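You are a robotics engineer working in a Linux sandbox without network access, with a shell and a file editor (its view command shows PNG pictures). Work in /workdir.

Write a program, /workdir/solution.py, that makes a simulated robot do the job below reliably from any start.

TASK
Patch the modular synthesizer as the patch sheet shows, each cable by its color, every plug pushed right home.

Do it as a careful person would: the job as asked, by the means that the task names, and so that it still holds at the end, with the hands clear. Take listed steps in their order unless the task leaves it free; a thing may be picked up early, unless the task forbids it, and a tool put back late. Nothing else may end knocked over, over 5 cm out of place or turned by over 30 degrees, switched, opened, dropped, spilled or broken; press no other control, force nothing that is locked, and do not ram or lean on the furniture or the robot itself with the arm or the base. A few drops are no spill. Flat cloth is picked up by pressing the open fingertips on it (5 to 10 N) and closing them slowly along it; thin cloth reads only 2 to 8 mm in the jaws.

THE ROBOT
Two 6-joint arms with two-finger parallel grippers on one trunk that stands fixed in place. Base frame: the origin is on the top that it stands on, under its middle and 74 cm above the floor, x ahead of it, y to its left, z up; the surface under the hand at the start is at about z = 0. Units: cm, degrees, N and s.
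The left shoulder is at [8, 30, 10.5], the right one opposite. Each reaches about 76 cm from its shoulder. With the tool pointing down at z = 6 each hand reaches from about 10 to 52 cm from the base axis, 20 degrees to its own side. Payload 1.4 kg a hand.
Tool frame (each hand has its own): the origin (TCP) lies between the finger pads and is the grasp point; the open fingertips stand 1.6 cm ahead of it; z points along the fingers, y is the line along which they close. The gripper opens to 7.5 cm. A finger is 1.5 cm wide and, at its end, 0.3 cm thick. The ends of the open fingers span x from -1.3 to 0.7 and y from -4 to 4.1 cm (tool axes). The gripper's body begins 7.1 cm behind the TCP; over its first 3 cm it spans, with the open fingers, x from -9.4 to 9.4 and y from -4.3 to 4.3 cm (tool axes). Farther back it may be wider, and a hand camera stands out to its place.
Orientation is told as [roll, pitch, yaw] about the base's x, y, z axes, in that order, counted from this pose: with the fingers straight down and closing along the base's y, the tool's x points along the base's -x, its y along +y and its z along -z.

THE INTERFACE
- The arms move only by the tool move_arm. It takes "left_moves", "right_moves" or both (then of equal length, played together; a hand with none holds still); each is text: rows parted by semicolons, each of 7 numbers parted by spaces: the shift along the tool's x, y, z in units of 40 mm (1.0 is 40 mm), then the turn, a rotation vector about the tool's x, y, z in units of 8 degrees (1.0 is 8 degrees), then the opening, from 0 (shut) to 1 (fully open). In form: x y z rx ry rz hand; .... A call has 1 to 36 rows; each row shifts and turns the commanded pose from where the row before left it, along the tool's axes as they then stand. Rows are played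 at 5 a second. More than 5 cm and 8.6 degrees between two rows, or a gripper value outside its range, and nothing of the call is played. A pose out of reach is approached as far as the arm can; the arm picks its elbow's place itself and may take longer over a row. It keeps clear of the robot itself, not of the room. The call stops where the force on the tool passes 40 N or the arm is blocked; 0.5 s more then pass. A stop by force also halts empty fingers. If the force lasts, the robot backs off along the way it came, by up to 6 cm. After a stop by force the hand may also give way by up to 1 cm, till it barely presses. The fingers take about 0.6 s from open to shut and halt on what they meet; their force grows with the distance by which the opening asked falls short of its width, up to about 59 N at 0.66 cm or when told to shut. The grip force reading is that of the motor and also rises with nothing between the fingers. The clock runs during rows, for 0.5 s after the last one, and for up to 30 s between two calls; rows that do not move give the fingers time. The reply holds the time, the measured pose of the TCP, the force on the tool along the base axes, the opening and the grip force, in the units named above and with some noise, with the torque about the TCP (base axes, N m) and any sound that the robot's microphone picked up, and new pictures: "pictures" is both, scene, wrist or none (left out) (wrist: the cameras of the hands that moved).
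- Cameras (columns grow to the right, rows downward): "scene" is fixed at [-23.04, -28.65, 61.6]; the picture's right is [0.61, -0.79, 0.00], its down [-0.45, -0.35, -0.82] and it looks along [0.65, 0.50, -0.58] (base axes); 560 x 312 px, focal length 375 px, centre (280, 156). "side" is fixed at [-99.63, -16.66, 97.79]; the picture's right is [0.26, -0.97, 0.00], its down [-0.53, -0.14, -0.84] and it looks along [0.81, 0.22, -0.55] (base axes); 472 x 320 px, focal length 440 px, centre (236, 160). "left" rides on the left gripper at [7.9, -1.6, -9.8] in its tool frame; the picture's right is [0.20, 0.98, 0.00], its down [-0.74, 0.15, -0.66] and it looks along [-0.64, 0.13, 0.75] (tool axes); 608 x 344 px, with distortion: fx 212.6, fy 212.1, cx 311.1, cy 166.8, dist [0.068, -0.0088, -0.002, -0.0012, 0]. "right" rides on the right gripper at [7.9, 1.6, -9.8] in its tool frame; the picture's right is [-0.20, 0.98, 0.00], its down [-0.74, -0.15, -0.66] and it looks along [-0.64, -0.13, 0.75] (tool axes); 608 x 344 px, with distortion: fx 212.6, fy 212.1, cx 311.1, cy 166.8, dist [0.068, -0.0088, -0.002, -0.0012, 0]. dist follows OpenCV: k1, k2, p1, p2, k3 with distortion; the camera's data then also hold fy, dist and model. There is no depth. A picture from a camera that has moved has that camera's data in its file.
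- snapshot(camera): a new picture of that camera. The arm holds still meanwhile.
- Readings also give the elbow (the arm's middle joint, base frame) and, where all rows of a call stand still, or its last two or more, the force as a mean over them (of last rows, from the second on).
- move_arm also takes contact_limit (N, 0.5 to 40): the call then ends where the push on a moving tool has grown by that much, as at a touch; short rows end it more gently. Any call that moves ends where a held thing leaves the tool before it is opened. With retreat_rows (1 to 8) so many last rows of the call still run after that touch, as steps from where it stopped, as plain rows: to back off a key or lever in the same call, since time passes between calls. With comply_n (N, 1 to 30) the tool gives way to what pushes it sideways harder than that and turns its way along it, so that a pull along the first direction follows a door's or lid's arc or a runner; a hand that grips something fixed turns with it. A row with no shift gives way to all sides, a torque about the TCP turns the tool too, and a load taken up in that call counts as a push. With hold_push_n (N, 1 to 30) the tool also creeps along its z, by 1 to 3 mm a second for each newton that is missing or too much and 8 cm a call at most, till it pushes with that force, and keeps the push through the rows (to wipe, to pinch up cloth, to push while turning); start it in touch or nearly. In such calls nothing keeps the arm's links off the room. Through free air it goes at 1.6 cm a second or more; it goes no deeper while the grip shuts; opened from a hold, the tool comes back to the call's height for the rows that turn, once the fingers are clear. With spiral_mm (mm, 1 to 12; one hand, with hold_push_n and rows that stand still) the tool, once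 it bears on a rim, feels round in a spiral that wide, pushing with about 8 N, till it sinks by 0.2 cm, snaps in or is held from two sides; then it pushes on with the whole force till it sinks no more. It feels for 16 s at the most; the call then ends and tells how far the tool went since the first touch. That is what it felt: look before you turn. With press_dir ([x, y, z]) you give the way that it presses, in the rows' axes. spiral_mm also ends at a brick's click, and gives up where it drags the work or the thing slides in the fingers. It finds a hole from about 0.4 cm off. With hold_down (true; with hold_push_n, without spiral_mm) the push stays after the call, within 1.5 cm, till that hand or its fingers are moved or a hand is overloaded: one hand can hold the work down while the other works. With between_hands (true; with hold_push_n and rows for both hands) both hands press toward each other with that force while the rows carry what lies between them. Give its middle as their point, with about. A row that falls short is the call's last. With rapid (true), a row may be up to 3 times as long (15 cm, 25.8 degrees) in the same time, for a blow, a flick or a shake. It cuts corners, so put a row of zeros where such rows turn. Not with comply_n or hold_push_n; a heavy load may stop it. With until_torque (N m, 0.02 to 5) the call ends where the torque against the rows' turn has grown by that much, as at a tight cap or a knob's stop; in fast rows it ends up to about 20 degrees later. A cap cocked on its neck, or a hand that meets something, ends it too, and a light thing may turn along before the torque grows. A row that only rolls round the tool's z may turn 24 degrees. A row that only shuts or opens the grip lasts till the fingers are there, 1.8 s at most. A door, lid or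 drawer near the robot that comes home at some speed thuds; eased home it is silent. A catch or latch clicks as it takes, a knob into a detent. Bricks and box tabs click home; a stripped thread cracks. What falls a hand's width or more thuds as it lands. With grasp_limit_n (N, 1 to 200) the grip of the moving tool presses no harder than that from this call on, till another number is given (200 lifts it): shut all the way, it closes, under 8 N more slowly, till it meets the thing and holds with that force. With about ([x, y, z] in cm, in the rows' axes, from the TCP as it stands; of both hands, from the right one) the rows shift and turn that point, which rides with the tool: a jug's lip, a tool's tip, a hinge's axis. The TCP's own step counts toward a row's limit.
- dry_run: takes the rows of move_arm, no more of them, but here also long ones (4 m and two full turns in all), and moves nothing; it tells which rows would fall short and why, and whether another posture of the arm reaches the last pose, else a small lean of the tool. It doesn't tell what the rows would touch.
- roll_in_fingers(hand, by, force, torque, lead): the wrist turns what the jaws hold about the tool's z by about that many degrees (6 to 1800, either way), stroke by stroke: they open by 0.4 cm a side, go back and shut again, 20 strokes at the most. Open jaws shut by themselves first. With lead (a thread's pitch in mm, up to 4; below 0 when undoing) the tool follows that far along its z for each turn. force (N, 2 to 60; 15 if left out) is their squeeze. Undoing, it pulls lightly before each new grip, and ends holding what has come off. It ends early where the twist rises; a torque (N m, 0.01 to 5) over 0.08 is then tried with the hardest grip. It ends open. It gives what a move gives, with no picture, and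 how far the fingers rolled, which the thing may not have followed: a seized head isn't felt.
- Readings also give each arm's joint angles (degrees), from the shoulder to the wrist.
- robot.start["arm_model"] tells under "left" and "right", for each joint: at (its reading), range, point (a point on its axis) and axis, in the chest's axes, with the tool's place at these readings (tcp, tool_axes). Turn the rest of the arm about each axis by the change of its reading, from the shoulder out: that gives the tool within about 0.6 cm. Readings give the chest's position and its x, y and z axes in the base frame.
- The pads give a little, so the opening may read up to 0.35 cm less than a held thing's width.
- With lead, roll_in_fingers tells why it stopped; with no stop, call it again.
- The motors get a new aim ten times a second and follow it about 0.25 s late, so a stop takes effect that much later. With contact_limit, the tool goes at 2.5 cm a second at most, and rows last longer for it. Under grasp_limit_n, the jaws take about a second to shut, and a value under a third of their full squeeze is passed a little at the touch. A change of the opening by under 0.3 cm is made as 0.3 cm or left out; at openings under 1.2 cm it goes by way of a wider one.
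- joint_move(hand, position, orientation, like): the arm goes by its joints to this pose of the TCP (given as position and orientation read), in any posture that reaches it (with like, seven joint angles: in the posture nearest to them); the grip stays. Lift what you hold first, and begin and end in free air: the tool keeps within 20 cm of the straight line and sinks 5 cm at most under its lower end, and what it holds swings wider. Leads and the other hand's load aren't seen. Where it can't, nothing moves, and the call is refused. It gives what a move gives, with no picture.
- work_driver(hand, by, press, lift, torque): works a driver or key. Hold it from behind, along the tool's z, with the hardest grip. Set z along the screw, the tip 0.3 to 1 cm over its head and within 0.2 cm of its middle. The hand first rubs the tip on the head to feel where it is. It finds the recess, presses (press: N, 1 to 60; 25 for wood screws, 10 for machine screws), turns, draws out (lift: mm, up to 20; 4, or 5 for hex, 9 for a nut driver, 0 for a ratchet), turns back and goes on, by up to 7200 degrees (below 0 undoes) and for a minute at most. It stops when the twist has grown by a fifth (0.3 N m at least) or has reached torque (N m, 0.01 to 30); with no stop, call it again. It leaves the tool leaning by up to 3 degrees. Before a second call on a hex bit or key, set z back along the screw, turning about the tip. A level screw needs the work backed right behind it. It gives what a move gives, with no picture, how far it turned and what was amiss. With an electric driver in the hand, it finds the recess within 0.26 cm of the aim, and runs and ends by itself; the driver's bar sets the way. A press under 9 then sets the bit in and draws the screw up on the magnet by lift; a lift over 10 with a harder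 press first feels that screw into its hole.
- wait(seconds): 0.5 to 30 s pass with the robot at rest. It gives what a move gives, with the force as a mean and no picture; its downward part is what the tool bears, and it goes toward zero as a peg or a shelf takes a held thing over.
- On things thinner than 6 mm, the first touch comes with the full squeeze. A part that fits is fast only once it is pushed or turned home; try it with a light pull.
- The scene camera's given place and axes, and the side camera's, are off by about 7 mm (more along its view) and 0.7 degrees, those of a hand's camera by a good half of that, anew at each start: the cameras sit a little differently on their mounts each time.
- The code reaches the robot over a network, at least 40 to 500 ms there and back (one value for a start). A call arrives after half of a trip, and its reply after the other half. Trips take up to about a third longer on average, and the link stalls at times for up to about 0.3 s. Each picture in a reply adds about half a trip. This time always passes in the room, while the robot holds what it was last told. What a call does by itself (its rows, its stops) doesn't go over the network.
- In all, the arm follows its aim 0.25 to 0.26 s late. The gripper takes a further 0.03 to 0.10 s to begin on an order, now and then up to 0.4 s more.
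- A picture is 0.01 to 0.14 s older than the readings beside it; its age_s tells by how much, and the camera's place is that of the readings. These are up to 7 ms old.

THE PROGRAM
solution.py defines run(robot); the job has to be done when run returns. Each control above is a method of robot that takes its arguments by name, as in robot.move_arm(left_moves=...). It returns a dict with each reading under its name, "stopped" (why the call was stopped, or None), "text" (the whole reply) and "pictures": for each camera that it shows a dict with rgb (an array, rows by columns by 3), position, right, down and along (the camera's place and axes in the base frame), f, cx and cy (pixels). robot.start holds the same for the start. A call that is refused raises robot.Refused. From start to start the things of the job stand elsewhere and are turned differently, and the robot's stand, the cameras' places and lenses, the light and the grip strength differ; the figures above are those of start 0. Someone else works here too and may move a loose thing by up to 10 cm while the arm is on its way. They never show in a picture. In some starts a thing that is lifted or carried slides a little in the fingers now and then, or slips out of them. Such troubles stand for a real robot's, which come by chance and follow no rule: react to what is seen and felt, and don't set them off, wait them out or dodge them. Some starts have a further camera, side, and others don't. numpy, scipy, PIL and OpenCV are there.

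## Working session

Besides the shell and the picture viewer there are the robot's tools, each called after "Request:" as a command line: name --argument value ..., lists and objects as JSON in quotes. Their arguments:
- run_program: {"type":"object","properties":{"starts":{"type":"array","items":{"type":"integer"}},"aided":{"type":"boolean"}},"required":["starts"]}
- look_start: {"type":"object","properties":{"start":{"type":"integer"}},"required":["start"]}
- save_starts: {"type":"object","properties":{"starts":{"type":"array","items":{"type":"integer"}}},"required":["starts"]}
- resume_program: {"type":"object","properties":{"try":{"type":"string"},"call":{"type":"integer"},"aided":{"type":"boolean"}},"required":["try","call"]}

Start 0 reads:
clock: 0.0
left_position: [40.08, 29.23, 12.26]
left_orientation: [-1.2, -0.4, 0.5]
left_contact_force: [-0.5, -0.2, 0.8]
left_torque: [-0.02, -0.03, -0.01]
left_grip_width: 7.49
left_grip_force: 0.0
left_joint angles: [0.6, 25.0, 0.0, 74.5, 80.1, 88.8, 1.1]
left_elbow: [19.1, 29.9, 34.42]
right_position: [30.35, -24.1, 18.17]
right_orientation: [8.5, -28.7, -1.4]
right_contact_force: [0.2, -0.6, -0.1]
right_torque: [0.0, -0.01, -0.01]
right_grip_width: 7.49
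right_grip_force: 0.0
right_joint angles: [9.9, -21.3, 0.0, 111.2, 60.4, 87.0, 9.9]
right_elbow: [-1.51, -31.3, 35.12]
chest position: [0.0, -0.0, 10.5]
chest axes: [[1.0, 0.0, 0.0], [0.0, 1.0, 0.0], [0.0, 0.0, 1.0]]
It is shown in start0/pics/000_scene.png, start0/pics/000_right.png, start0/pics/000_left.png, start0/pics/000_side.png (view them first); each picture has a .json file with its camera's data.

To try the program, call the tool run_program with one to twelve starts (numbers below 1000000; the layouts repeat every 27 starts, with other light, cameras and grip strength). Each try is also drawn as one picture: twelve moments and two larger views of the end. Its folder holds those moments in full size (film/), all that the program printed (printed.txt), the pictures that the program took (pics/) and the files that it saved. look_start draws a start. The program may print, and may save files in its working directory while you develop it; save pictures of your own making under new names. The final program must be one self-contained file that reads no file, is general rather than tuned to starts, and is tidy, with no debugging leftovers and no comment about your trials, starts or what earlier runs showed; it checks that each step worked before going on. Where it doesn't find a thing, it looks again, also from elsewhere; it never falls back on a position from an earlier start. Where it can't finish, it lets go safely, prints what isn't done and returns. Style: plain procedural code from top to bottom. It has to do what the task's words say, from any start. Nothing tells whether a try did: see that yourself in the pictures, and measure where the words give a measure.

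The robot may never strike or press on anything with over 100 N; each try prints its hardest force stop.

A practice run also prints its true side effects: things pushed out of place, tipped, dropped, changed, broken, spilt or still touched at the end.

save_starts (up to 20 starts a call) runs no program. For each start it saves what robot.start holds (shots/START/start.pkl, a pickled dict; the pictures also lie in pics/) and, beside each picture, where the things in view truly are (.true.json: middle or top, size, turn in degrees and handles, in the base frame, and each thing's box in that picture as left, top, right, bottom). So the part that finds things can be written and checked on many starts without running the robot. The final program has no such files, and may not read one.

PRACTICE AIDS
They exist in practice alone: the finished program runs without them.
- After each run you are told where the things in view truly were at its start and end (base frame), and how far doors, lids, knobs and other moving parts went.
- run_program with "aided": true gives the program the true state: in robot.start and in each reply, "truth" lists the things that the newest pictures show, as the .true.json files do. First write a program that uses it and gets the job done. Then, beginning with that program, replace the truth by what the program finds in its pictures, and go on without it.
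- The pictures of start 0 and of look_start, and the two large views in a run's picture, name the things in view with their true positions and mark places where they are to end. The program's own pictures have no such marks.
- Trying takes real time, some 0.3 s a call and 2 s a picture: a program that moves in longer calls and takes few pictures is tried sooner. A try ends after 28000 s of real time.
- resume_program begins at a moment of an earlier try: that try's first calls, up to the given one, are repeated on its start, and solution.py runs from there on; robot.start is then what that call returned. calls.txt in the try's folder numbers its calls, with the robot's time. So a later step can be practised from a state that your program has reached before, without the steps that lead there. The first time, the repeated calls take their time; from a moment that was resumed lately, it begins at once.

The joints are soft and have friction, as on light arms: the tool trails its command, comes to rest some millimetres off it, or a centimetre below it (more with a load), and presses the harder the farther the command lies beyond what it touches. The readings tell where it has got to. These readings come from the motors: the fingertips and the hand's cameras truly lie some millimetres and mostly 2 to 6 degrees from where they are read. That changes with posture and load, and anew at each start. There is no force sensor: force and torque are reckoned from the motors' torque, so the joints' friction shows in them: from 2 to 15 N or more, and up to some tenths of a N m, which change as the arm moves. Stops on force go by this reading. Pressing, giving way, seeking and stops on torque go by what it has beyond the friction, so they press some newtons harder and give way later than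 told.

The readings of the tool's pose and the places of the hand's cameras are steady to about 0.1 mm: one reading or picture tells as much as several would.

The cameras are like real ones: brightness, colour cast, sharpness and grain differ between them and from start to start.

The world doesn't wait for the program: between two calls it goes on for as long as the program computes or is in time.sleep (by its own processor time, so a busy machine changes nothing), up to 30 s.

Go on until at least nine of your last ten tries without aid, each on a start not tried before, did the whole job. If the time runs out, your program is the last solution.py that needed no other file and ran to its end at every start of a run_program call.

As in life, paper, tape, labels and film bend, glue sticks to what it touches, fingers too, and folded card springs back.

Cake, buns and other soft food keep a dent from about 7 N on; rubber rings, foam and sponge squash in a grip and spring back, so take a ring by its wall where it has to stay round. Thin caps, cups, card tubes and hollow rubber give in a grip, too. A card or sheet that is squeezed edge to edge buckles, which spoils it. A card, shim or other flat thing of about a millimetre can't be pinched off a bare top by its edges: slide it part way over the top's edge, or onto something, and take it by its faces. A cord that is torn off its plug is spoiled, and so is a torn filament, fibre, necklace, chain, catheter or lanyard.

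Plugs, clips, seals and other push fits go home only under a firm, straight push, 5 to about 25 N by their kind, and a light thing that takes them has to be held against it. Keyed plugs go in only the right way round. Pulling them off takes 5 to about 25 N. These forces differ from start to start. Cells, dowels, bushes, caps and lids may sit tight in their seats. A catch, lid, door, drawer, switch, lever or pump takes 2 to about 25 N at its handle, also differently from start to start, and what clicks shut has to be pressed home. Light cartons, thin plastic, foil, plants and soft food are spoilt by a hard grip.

```bash
cd /workdir; ls -laR . | head -50; cat start0/pics/*.json; nproc; free -g; python3 -c "import sys, numpy, scipy, cv2, PIL; print(sys.version, numpy.__version__, scipy.__version__, cv2.__version__, PIL.__version__)"; pip list 2>/dev/null
```

```text
.:
total 16
drwxr-xr-x  4 agent agent 4096 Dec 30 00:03 .
drwxr-xr-x 22 root  root  4096 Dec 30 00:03 ..
drwxr-xr-x  2 agent agent 4096 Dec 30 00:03 pics
drwxr-xr-x  3 agent agent 4096 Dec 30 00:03 start0

./pics:
total 8
drwxr-xr-x 2 agent agent 4096 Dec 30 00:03 .
drwxr-xr-x 4 agent agent 4096 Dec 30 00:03 ..

./start0:
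total 12
drwxr-xr-x 3 agent agent 4096 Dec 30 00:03 .
drwxr-xr-x 4 agent agent 4096 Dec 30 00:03 ..
drwxr-xr-x 2 agent agent 4096 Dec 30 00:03 pics

./start0/pics:
total 1128
drwxr-xr-x 2 agent agent   4096 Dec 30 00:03 .
drwxr-xr-x 3 agent agent   4096 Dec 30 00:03 ..
-rw-r--r-- 1 agent agent    271 Jan  1  1970 000_left.json
-rw-r--r-- 1 agent agent 335783 Jan  1  1970 000_left.png
-rw-r--r-- 1 agent agent    275 Jan  1  1970 000_right.json
-rw-r--r-- 1 agent agent 280018 Jan  1  1970 000_right.png
-rw-r--r-- 1 agent agent    194 Jan  1  1970 000_scene.json
-rw-r--r-- 1 agent agent 275734 Jan  1  1970 000_scene.png
-rw-r--r-- 1 agent agent    196 Jan  1  1970 000_side.json
-rw-r--r-- 1 agent agent 232201 Jan  1  1970 000_side.png
{"position": [32.19, 27.7, 22.07], "right": [-0.2113, 0.9772, -0.0218], "down": [0.7329, 0.1732, 0.658], "along": [0.6468, 0.123, -0.7527], "f": 212.6, "cx": 311.1, "cy": 166.8, "fy": 212.1, "dist": [0.068, -0.0088, -0.002, -0.0012, 0], "model": "radial", "age_s": 0.015}{"position": [18.75, -23.66, 23.11], "right": [0.1313, 0.9655, 0.2252], "down": [0.3409, -0.2573, 0.9042], "along": [0.9309, -0.0418, -0.3629], "f": 212.6, "cx": 311.1, "cy": 166.8, "fy": 212.1, "dist": [0.068, -0.0088, -0.002, -0.0012, 0], "model": "radial", "age_s": 0.026}{"position": [-23.04, -28.65, 61.6], "right": [0.6132, -0.79, 0.0], "down": [-0.4545, -0.3528, -0.8179], "along": [0.6461, 0.5015, -0.5754], "f": 374.6, "cx": 280.0, "cy": 156.0, "age_s": 0.019}{"position": [-99.63, -16.66, 97.79], "right": [0.2611, -0.9653, 0.0], "down": [-0.527, -0.1425, -0.8378], "along": [0.8088, 0.2187, -0.5459], "f": 439.6, "cx": 236.0, "cy": 160.0, "age_s": 0.036}2
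               total        used        free      shared  buff/cache   available
Mem:               3           0           3           0           0           3
Swap:              0           0           0
3.13.15 (main, Aug  5 2026, 12:25:43) [GCC 15.3.0] 2.3.5 1.16.1 4.12.0 12.3.0
```

View /workdir/start0/pics/000_scene.png

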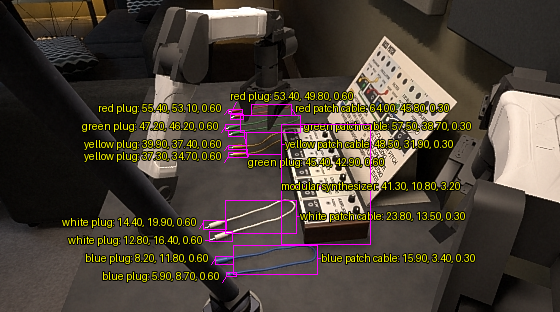

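View /workdir/start0/pics/000_right.png

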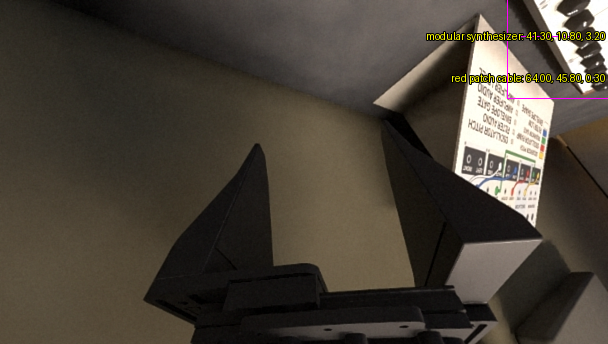

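View /workdir/start0/pics/000_left.png

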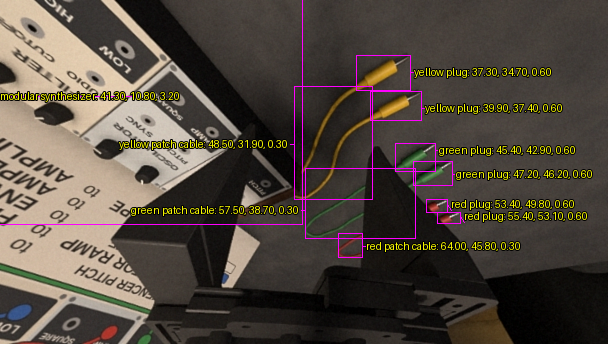

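View /workdir/start0/pics/000_side.png

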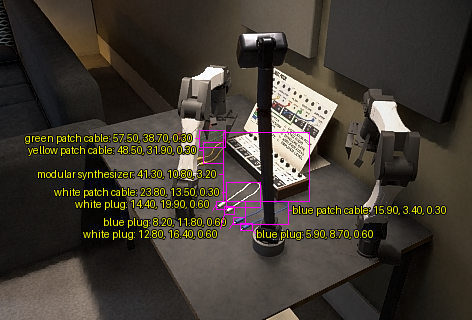

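Request:
save_starts --starts '[0,1,2,3,4,5,6,7,8,9,10,11,12,13,14,15,16,17,18,19]'

```text
shots/0: start.pkl, pics/000_scene.true.json, pics/000_right.true.json, pics/000_left.true.json, pics/000_side.true.json
shots/1: start.pkl, pics/000_scene.true.json, pics/000_right.true.json, pics/000_left.true.json, pics/000_side.true.json
shots/2: start.pkl, pics/000_scene.true.json, pics/000_right.true.json, pics/000_left.true.json, pics/000_side.true.json
shots/3: start.pkl, pics/000_scene.true.json, pics/000_right.true.json, pics/000_left.true.json, pics/000_side.true.json
shots/4: start.pkl, pics/000_scene.true.json, pics/000_right.true.json, pics/000_left.true.json, pics/000_side.true.json
shots/5: start.pkl, pics/000_scene.true.json, pics/000_right.true.json, pics/000_left.true.json, pics/000_side.true.json
shots/6: start.pkl, pics/000_scene.true.json, pics/000_right.true.json, pics/000_left.true.json, pics/000_side.true.json
shots/7: start.pkl, pics/000_scene.true.json, pics/000_right.true.json, pics/000_left.true.json, pics/000_side.true.json
shots/8: start.pkl, pics/000_scene.true.json, pics/000_right.true.json, pics/000_left.true.json, pics/000_side.true.json
shots/9: start.pkl, pics/000_scene.true.json, pics/000_right.true.json, pics/000_left.true.json, pics/000_side.true.json
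shots/10: start.pkl, pics/000_scene.true.json, pics/000_right.true.json, pics/000_left.true.json, pics/000_side.true.json
shots/11: start.pkl, pics/000_scene.true.json, pics/000_right.true.json, pics/000_left.true.json, pics/000_side.true.json
shots/12: start.pkl, pics/000_scene.true.json, pics/000_right.true.json, pics/000_left.true.json, pics/000_side.true.json
shots/13: start.pkl, pics/000_scene.true.json, pics/000_right.true.json, pics/000_left.true.json, pics/000_side.true.json
shots/14: start.pkl, pics/000_scene.true.json, pics/000_right.true.json, pics/000_left.true.json, pics/000_side.true.json
shots/15: start.pkl, pics/000_scene.true.json, pics/000_right.true.json, pics/000_left.true.json, pics/000_side.true.json
shots/16: start.pkl, pics/000_scene.true.json, pics/000_right.true.json, pics/000_left.true.json, pics/000_side.true.json
shots/17: start.pkl, pics/000_scene.true.json, pics/000_right.true.json, pics/000_left.true.json, pics/000_side.true.json
shots/18: start.pkl, pics/000_scene.true.json, pics/000_right.true.json, pics/000_left.true.json, pics/000_side.true.json
shots/19: start.pkl, pics/000_scene.true.json, pics/000_right.true.json, pics/000_left.true.json, pics/000_side.true.json
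```

Request:
save_starts --starts '[20,21,22,23,24,25,26,27,28,29,30,31,32,33,34,35,36,37,38,39]'

```text
shots/20: start.pkl, pics/000_scene.true.json, pics/000_right.true.json, pics/000_left.true.json, pics/000_side.true.json
shots/21: start.pkl, pics/000_scene.true.json, pics/000_right.true.json, pics/000_left.true.json, pics/000_side.true.json
shots/22: start.pkl, pics/000_scene.true.json, pics/000_right.true.json, pics/000_left.true.json, pics/000_side.true.json
shots/23: start.pkl, pics/000_scene.true.json, pics/000_right.true.json, pics/000_left.true.json, pics/000_side.true.json
shots/24: start.pkl, pics/000_scene.true.json, pics/000_right.true.json, pics/000_left.true.json, pics/000_side.true.json
shots/25: start.pkl, pics/000_scene.true.json, pics/000_right.true.json, pics/000_left.true.json, pics/000_side.true.json
shots/26: start.pkl, pics/000_scene.true.json, pics/000_right.true.json, pics/000_left.true.json, pics/000_side.true.json
shots/27: start.pkl, pics/000_scene.true.json, pics/000_right.true.json, pics/000_left.true.json, pics/000_side.true.json
shots/28: start.pkl, pics/000_scene.true.json, pics/000_right.true.json, pics/000_left.true.json, pics/000_side.true.json
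shots/29: start.pkl, pics/000_scene.true.json, pics/000_right.true.json, pics/000_left.true.json, pics/000_side.true.json
shots/30: start.pkl, pics/000_scene.true.json, pics/000_right.true.json, pics/000_left.true.json, pics/000_side.true.json
shots/31: start.pkl, pics/000_scene.true.json, pics/000_right.true.json, pics/000_left.true.json, pics/000_side.true.json
shots/32: start.pkl, pics/000_scene.true.json, pics/000_right.true.json, pics/000_left.true.json, pics/000_side.true.json
shots/33: start.pkl, pics/000_scene.true.json, pics/000_right.true.json, pics/000_left.true.json, pics/000_side.true.json
shots/34: start.pkl, pics/000_scene.true.json, pics/000_right.true.json, pics/000_left.true.json, pics/000_side.true.json
shots/35: start.pkl, pics/000_scene.true.json, pics/000_right.true.json, pics/000_left.true.json, pics/000_side.true.json
shots/36: start.pkl, pics/000_scene.true.json, pics/000_right.true.json, pics/000_left.true.json, pics/000_side.true.json
shots/37: start.pkl, pics/000_scene.true.json, pics/000_right.true.json, pics/000_left.true.json, pics/000_side.true.json
shots/38: start.pkl, pics/000_scene.true.json, pics/000_right.true.json, pics/000_left.true.json, pics/000_side.true.json
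shots/39: start.pkl, pics/000_scene.true.json, pics/000_right.true.json, pics/000_left.true.json, pics/000_side.true.json
```

```bash
cd /workdir; mkdir -p dev view; cat > dev/mont.py <<'E'
import pickle,numpy as np,cv2,sys
from PIL import Image
def load(s): return pickle.load(open(f'/workdir/shots/{s}/start.pkl','rb'))
if __name__=='__main__':
    st=load(0)
    for k,v in st.items():
        if k!='pictures': print(k,repr(v))
    for k,v in st['pictures'].items(): print(k,{a:(b if a!='rgb' else b.shape) for a,b in v.items()})
    for part in range(3):
        ims=[]
        for s in range(part*9,min(20,part*9+9)):
            im=load(s)['pictures']['scene']['rgb'].copy()
            cv2.putText(im,str(s),(5,20),0,0.7,(0,255,0),2)
            ims.append(im)
        while len(ims)<9: ims.append(ims[0]*0)
        Image.fromarray(np.vstack([np.hstack(ims[i*3:i*3+3]) for i in range(3)])).save(f'view/m{part}.png')
E
python3 dev/mont.py
```

```text
stopped None
text 'clock: 0.0\nleft_position: [40.08, 29.23, 12.26]\nleft_orientation: [-1.2, -0.4, 0.5]\nleft_contact_force: [-0.5, -0.2, 0.8]\nleft_torque: [-0.02, -0.03, -0.01]\nleft_grip_width: 7.49\nleft_grip_force: 0.0\nleft_joint angles: [0.6, 25.0, 0.0, 74.5, 80.1, 88.8, 1.1]\nleft_elbow: [19.1, 29.9, 34.42]\nright_position: [30.35, -24.1, 18.17]\nright_orientation: [8.5, -28.7, -1.4]\nright_contact_force: [0.2, -0.6, -0.1]\nright_torque: [0.0, -0.01, -0.01]\nright_grip_width: 7.49\nright_grip_force: 0.0\nright_joint angles: [9.9, -21.3, 0.0, 111.2, 60.4, 87.0, 9.9]\nright_elbow: [-1.51, -31.3, 35.12]\nchest position: [0.0, -0.0, 10.5]\nchest axes: [[1.0, 0.0, 0.0], [0.0, 1.0, 0.0], [0.0, 0.0, 1.0]]'
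clock 0.0
left_position [40.08, 29.23, 12.26]
left_orientation [-1.2, -0.4, 0.5]
left_contact_force [-0.5, -0.2, 0.8]
left_torque [-0.02, -0.03, -0.01]
left_grip_width 7.49
left_grip_force 0.0
left_joint angles [0.6, 25.0, 0.0, 74.5, 80.1, 88.8, 1.1]
left_elbow [19.1, 29.9, 34.42]
right_position [30.35, -24.1, 18.17]
right_orientation [8.5, -28.7, -1.4]
right_contact_force [0.2, -0.6, -0.1]
right_torque [0.0, -0.01, -0.01]
right_grip_width 7.49
right_grip_force 0.0
right_joint angles [9.9, -21.3, 0.0, 111.2, 60.4, 87.0, 9.9]
right_elbow [-1.51, -31.3, 35.12]
chest position [0.0, -0.0, 10.5]
chest axes [[1.0, 0.0, 0.0], [0.0, 1.0, 0.0], [0.0, 0.0, 1.0]]
arm_model {'left': {'at': [0.59, 24.98, 0.0, 74.51, 80.09, 88.79, 1.06], 'range': [[-148.0, 173.0], [-88.0, 118.0], [0.0, 0.0], [2.0, 175.0], [-88.0, 88.0], [2.0, 178.0], [-118.0, 118.0]], 'point': [[6.0, 30.0, -4.09], [8.0, 29.98, 0.0], [8.0, 29.98, 0.0], [19.15, 29.86, 23.93], [44.3, 29.6, 25.81], [48.31, 29.56, 18.44], [44.38, 29.53, 14.88]], 'axis': [[0.0, 0.0, -1.0], [0.0104, 0.9999, 0.0], [0.0, 0.0, 0.0], [0.0104, 0.9999, 0.0], [0.0104, 0.9999, 0.0], [0.9999, -0.0104, 0.0072], [-0.007, 0.0211, 0.9998]], 'slides': [False, False, False, False, False, False, False], 'tcp': [40.07, 29.22, 1.76], 'tool_axes': [[-0.9999, -0.0081, -0.0068], [-0.0079, 0.9997, -0.0212], [0.007, -0.0211, -0.9998]]}, 'right': {'at': [9.93, -21.3, 0.0, 111.21, 60.39, 86.99, 9.94], 'range': [[-148.0, 173.0], [-88.0, 118.0], [0.0, 0.0], [2.0, 175.0], [-88.0, 88.0], [2.0, 178.0], [-118.0, 118.0]], 'point': [[6.0, -30.0, -4.09], [7.97, -29.65, 0.0], [7.97, -29.65, 0.0], [-1.48, -31.31, 24.6], [22.65, -27.08, 30.64], [29.64, -25.86, 26.17], [27.95, -25.97, 21.15]], 'axis': [[0.0, 0.0, 1.0], [-0.1724, 0.985, 0.0], [0.0, 0.0, 0.0], [-0.1724, 0.985, 0.0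], [-0.1724, 0.985, 0.0], [-0.8556, -0.1497, -0.4955], [0.4783, 0.1369, -0.8674]], 'slides': [False, False, False, False, False, False, False], 'tcp': [30.35, -24.08, 7.67], 'tool_axes': [[-0.8769, 0.0215, -0.4802], [-0.0471, 0.9903, 0.1304], [0.4783, 0.1369, -0.8674]]}}
scene {'position': array([-23.04, -28.65,  61.6 ]), 'right': array([ 0.6132, -0.79  ,  0.    ]), 'down': array([-0.4545, -0.3528, -0.8179]), 'along': array([ 0.6461,  0.5015, -0.5754]), 'f': 374.6, 'cx': 280.0, 'cy': 156.0, 'age_s': 0.019, 'rgb': (312, 560, 3)}
right {'position': array([ 18.75, -23.66,  23.11]), 'right': array([0.1313, 0.9655, 0.2252]), 'down': array([ 0.3409, -0.2573,  0.9042]), 'along': array([ 0.9309, -0.0418, -0.3629]), 'f': 212.6, 'cx': 311.1, 'cy': 166.8, 'fy': 212.1, 'dist': array([ 0.068 , -0.0088, -0.002 , -0.0012,  0.    ]), 'model': 'radial', 'age_s': 0.026, 'rgb': (344, 608, 3)}
left {'position': array([32.19, 27.7 , 22.07]), 'right': array([-0.2113,  0.9772, -0.0218]), 'down': array([0.7329, 0.1732, 0.658 ]), 'along': array([ 0.6468,  0.123 , -0.7527]), 'f': 212.6, 'cx': 311.1, 'cy': 166.8, 'fy': 212.1, 'dist': array([ 0.068 , -0.0088, -0.002 , -0.0012,  0.    ]), 'model': 'radial', 'age_s': 0.015, 'rgb': (344, 608, 3)}
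side {'position': array([-99.63, -16.66,  97.79]), 'right': array([ 0.2611, -0.9653,  0.    ]), 'down': array([-0.527 , -0.1425, -0.8378]), 'along': array([ 0.8088,  0.2187, -0.5459]), 'f': 439.6, 'cx': 236.0, 'cy': 160.0, 'age_s': 0.036, 'rgb': (320, 472, 3)}
```

View /workdir/view/m0.png

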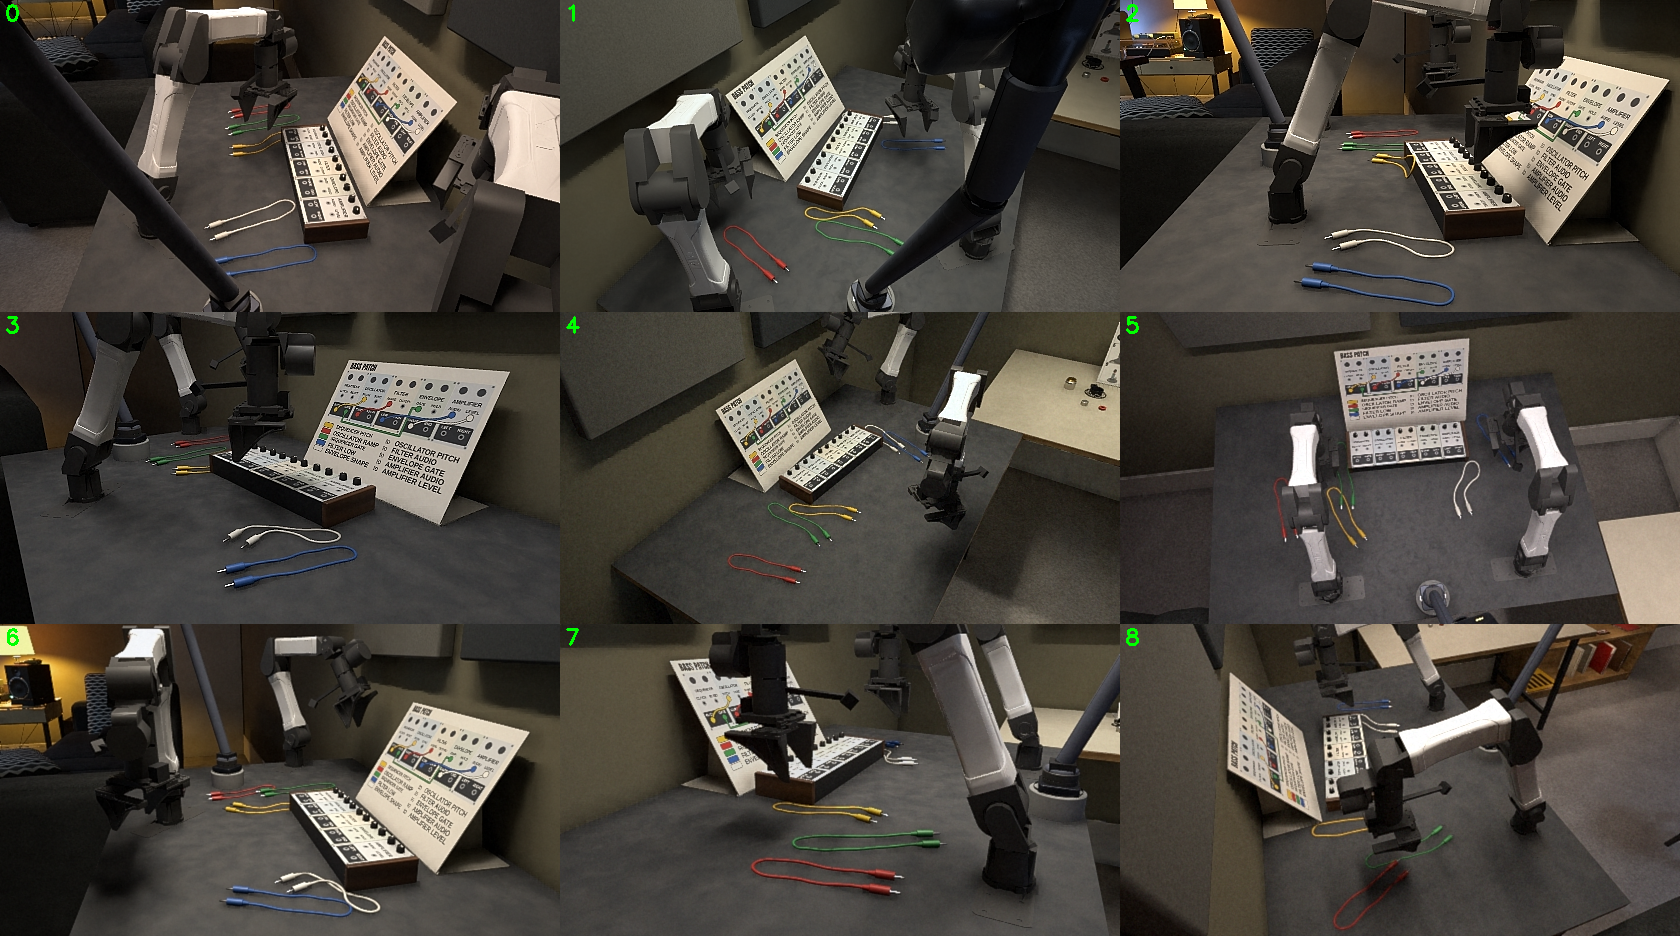

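View /workdir/view/m1.png

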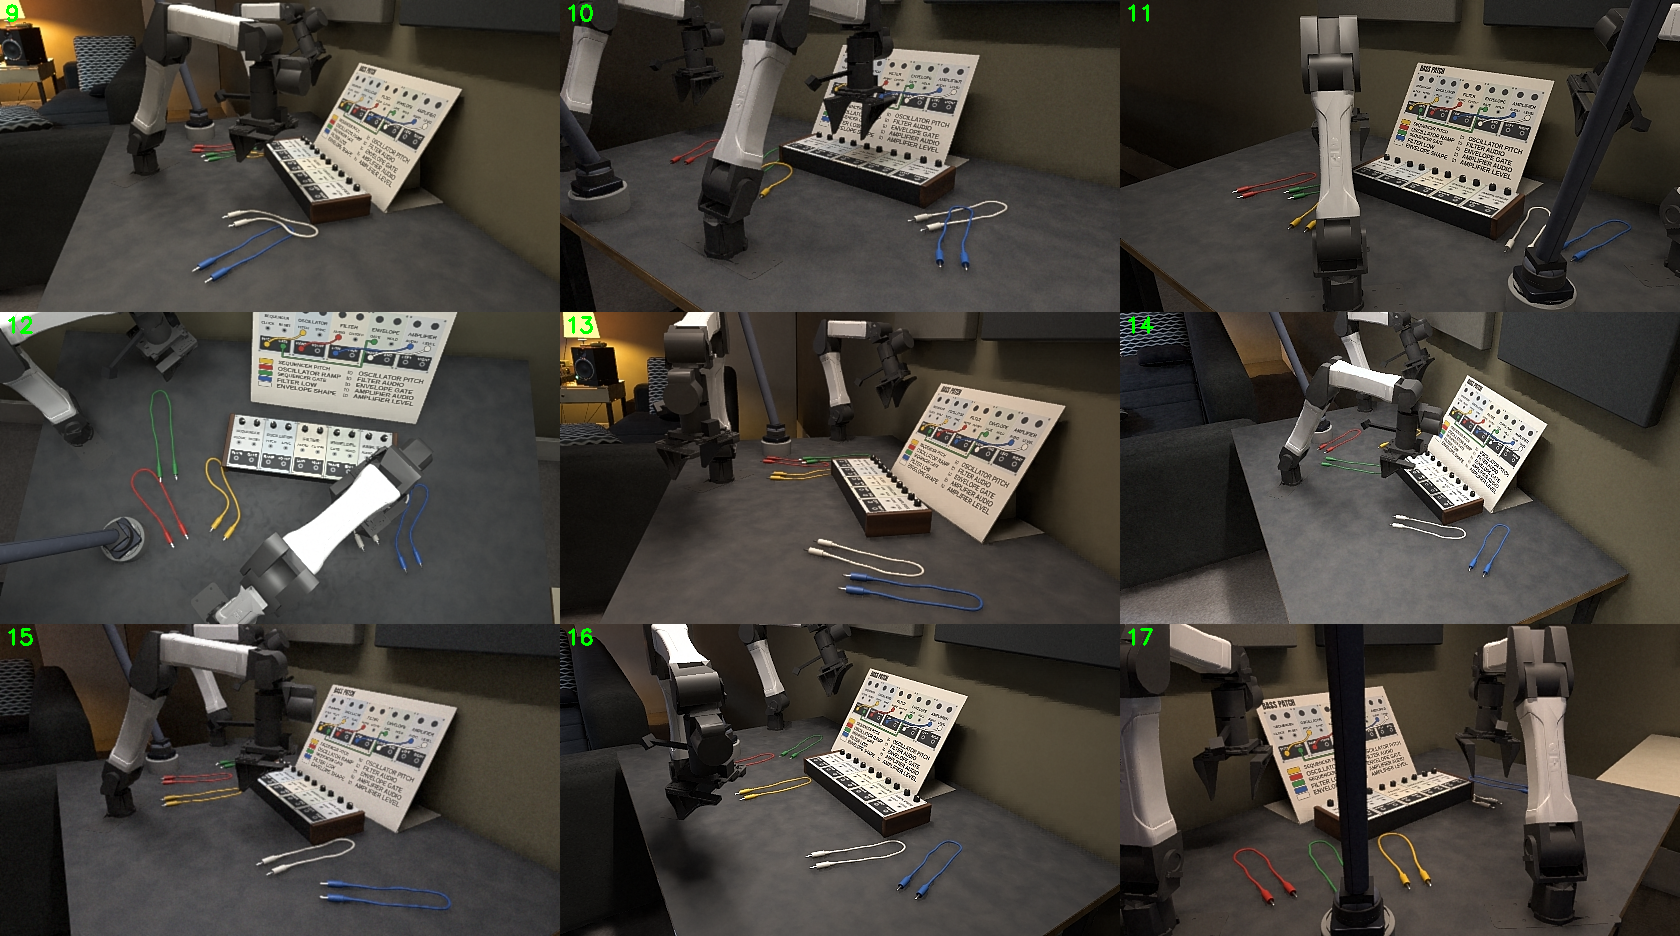

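```bash
cd /workdir; cat > dev/lay.py <<'E'
import pickle,numpy as np,cv2,sys,json,glob
from PIL import Image
from mont import load
COL={'yellow':(255,220,0),'red':(255,40,40),'green':(0,200,0),'blue':(60,100,255),'white':(255,255,255)}
def truth(s): 
    T={}
    best=[]
    for f in glob.glob(f'/workdir/shots/{s}/pics/*true.json'):
        t=json.load(open(f))['things']
        if len(t)>len(best): best=t
    return best
if __name__=='__main__':
  ims=[]
  for s in range(28):
    st=load(s); T=truth(s)
    im=np.zeros((330,480,3),np.uint8)+40
    P=lambda p:(int(240-p[1]*3),int(270-p[0]*3))
    for r in (20,52): 
        for y in (30,-30): cv2.circle(im,P((6,y)),r*3,(70,70,70),1)
    for y in (30,-30,0): cv2.circle(im,P((6 if y else 0,y)),12,(150,150,150),1)
    for t in T:
        c=np.array(t['centre'][:2])
        if 'synth' in t['name']:
            a=np.radians(t['yaw']); u=np.array([np.cos(a),np.sin(a)]); v=np.array([-u[1],u[0]])
            pts=[P(c+u*i*20.3+v*j*6.8) for i,j in((1,1),(1,-1),(-1,-1),(-1,1))]
            cv2.polylines(im,[np.array(pts)],True,(200,200,200),1); cv2.line(im,P(c),P(c+v*15),(200,200,200))
            print(s,t['centre'],t['size'],t['yaw'],len(T),list(st['pictures']),st['left_position'],st['right_position'],st['chest position'])
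        elif 'plug' in t['name']:
            a=np.radians(t['yaw']+90); u=np.array([np.cos(a),np.sin(a)])
            cv2.line(im,P(c-u*2.5),P(c+u*2.5),COL[t['name'].split()[0]],3)
        elif 'cable' in t['name']:
            cv2.polylines(im,[np.array([P(p) for p in t['corners']])],True,COL[t['name'].split()[0]],1)
        else: print(t)
    for h in('left','right'): cv2.circle(im,P(st[h+'_position']),5,(255,0,255),2)
    cv2.circle(im,P(st['pictures']['scene']['position']),5,(0,255,255),2)
    cv2.putText(im,str(s),(5,20),0,0.7,(0,255,0),2); im[0]=255; im[:,0]=255
    ims.append(im)
  Image.fromarray(np.vstack([np.hstack(ims[i*4:i*4+4]) for i in range(4)])).save(f'/workdir/view/lay0.png')
  Image.fromarray(np.vstack([np.hstack(ims[i*4:i*4+4]) for i in range(4,7)])).save(f'/workdir/view/lay1.png')
  a=load(3)['pictures']['scene']['rgb'][30:230,280:530]
  b=load(12)['pictures']['scene']['rgb'][0:200,210:460]
  Image.fromarray(cv2.resize(np.hstack([a,b]),None,fx=3.5,fy=3.5,interpolation=cv2.INTER_CUBIC)).save('/workdir/view/z.png')
E
cd dev; python3 lay.py
```

```text
0 [41.3, 10.8, 3.2] [40.6, 13.6, 6.4] -135.0 16 ['scene', 'right', 'left', 'side'] [40.08, 29.23, 12.26] [30.35, -24.1, 18.17] [0.0, -0.0, 10.5]
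1 [46.5, -9.4, 3.2] [40.6, 13.6, 6.4] -39.0 16 ['scene', 'right', 'left', 'side'] [30.05, 24.16, 11.82] [40.02, -29.3, 12.23] [-0.0, -0.02, 10.5]
2 [38.2, -20.7, 3.2] [40.6, 13.6, 6.4] -86.0 16 ['scene', 'right', 'left', 'side'] [39.89, 29.23, 11.64] [39.95, -29.24, 12.28] [-0.02, -0.01, 10.51]
3 [46.2, -18.6, 3.2] [40.6, 13.6, 6.4] -41.0 16 ['scene', 'right', 'left', 'side'] [30.23, 24.09, 18.08] [39.94, -29.24, 12.25] [0.01, 0.02, 10.49]
{'name': 'patch sheet', 'centre': [55.0, -3.1, 13.3], 'size': [42.0, 15.8, 26.5], 'yaw': -133.0, 'tilt': 0, 'foot_top_z': [0.0, 26.5], 'box': [228, 20, 387, 175]}
5 [49.9, 1.1, 3.2] [40.6, 13.6, 6.4] -91.0 16 ['scene', 'right', 'left', 'side'] [39.87, 29.33, 10.56] [39.99, -29.24, 12.36] [-0.02, -0.02, 10.5]
{'name': 'patch sheet', 'centre': [59.4, -1.9, 13.3], 'size': [42.0, 15.8, 26.5], 'yaw': -46.0, 'tilt': 0, 'foot_top_z': [0.0, 26.5], 'box': [101, 56, 241, 184]}
7 [49.2, -1.4, 3.2] [40.6, 13.6, 6.4] -91.0 16 ['scene', 'right', 'left', 'side'] [39.89, 29.16, 11.57] [40.06, -29.19, 12.23] [0.0, -0.0, 10.51]
8 [46.6, -11.0, 3.2] [40.6, 13.6, 6.4] -99.0 16 ['scene', 'right', 'left', 'side'] [39.85, 29.26, 11.5] [40.03, -29.24, 12.2] [-0.01, -0.0, 10.5]
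9 [48.1, -14.5, 3.2] [40.6, 13.6, 6.4] -45.0 16 ['scene', 'right', 'left', 'side'] [30.37, 24.12, 17.97] [39.99, -29.27, 12.28] [0.01, -0.01, 10.49]
10 [45.4, -29.0, 3.2] [40.6, 13.6, 6.4] -91.0 16 ['scene', 'right', 'left', 'side'] [39.83, 29.24, 11.59] [40.0, -29.22, 12.34] [-0.01, 0.0, 10.5]
11 [38.5, 9.6, 3.2] [40.6, 13.6, 6.4] -136.0 16 ['scene', 'right', 'left', 'side'] [40.01, 29.25, 12.38] [30.3, -24.18, 18.19] [-0.01, -0.02, 10.49]
12 [45.9, -11.8, 3.2] [40.6, 13.6, 6.4] -48.0 16 ['scene', 'right', 'left', 'side'] [30.18, 24.16, 13.97] [39.93, -29.28, 12.28] [-0.0, 0.0, 10.49]
13 [46.8, -18.9, 3.2] [40.6, 13.6, 6.4] -47.0 16 ['scene', 'right', 'left', 'side'] [30.25, 24.15, 18.03] [19.69, -51.9, 12.14] [-0.01, -0.0, 10.5]
14 [48.9, -16.7, 3.2] [40.6, 13.6, 6.4] -43.0 16 ['scene', 'right', 'left', 'side'] [30.34, 24.07, 18.08] [40.06, -29.4, 12.3] [-0.0, -0.01, 10.49]
{'name': 'patch sheet', 'centre': [61.7, -4.5, 13.3], 'size': [42.0, 15.8, 26.5], 'yaw': -47.0, 'tilt': 0, 'foot_top_z': [0.0, 26.5], 'box': [149, 35, 269, 178]}
15 [47.1, -14.6, 3.2] [40.6, 13.6, 6.4] -48.0 16 ['scene', 'right', 'left', 'side'] [30.34, 24.06, 18.07] [39.96, -29.26, 12.26] [0.01, 0.01, 10.52]
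{'name': 'patch sheet', 'centre': [53.6, 1.4, 13.3], 'size': [42.0, 15.8, 26.5], 'yaw': -46.0, 'tilt': 0, 'foot_top_z': [0.0, 26.5], 'box': [319, 56, 424, 237]}
17 [46.2, -9.7, 3.2] [40.6, 13.6, 6.4] -52.0 16 ['scene', 'right', 'left', 'side'] [30.07, 24.15, 12.31] [40.06, -29.31, 12.22] [0.0, -0.01, 10.49]
18 [49.0, -5.3, 3.2] [40.6, 13.6, 6.4] -89.0 16 ['scene', 'right', 'left', 'side'] [39.85, 29.27, 11.64] [39.86, -29.28, 12.32] [0.01, 0.0, 10.48]
19 [46.8, -10.6, 3.2] [40.6, 13.6, 6.4] -49.0 12 ['scene', 'right', 'left', 'side'] [30.0, 24.14, 12.54] [39.84, -29.26, 12.24] [0.0, -0.01, 10.48]
{'name': 'patch sheet', 'centre': [59.8, 1.6, 13.3], 'size': [42.0, 15.8, 26.5], 'yaw': -45.0, 'tilt': 0, 'foot_top_z': [0.0, 26.5], 'box': [165, 92, 243, 178]}
20 [48.2, -28.3, 3.2] [40.6, 13.6, 6.4] -87.0 16 ['scene', 'right', 'left', 'side'] [39.97, 29.24, 11.49] [39.84, -29.22, 12.23] [-0.02, -0.01, 10.51]
21 [48.9, 5.0, 3.2] [40.6, 13.6, 6.4] -88.0 16 ['scene', 'right', 'left', 'side'] [40.02, 29.24, 11.48] [40.11, -29.29, 12.24] [-0.0, -0.02, 10.51]
22 [40.4, -9.1, 3.2] [40.6, 13.6, 6.4] -45.0 16 ['scene', 'right', 'left', 'side'] [30.29, 24.19, 18.0] [39.86, -29.31, 12.27] [-0.01, -0.0, 10.49]
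{'name': 'patch sheet', 'centre': [53.1, -4.5, 13.3], 'size': [42.0, 15.8, 26.5], 'yaw': -135.0, 'tilt': 0, 'foot_top_z': [0.0, 26.5], 'box': [303, 56, 472, 239]}
{'name': 'patch sheet', 'centre': [50.9, -4.5, 13.3], 'size': [42.0, 15.8, 26.5], 'yaw': -136.0, 'tilt': 0, 'foot_top_z': [0.0, 26.5], 'box': [151, 78, 240, 183]}
25 [45.7, -29.8, 3.2] [40.6, 13.6, 6.4] -88.0 15 ['scene', 'right', 'left', 'side'] [40.02, 29.17, 11.48] [39.93, -29.19, 12.22] [-0.01, 0.0, 10.51]
{'name': 'patch sheet', 'centre': [63.9, -33.3, 13.3], 'size': [42.0, 15.8, 26.5], 'yaw': -93.0, 'tilt': 0, 'foot_top_z': [0.0, 26.5], 'box': [338, 85, 472, 320]}
26 [46.2, -12.0, 3.2] [40.6, 13.6, 6.4] -44.0 16 ['scene', 'right', 'left', 'side'] [30.04, 24.09, 13.72] [40.05, -29.34, 12.32] [0.01, 0.02, 10.5]
27 [41.3, 10.8, 3.2] [40.6, 13.6, 6.4] -135.0 16 ['scene', 'right', 'left', 'side'] [40.07, 29.22, 12.28] [30.34, -24.09, 18.17] [-0.0, -0.02, 10.5]
{'name': 'patch sheet', 'centre': [60.9, 5.6, 13.3], 'size': [42.0, 15.8, 26.5], 'yaw': -135.0, 'tilt': 0, 'foot_top_z': [0.0, 26.5], 'box': [133, 102, 211, 194]}
```

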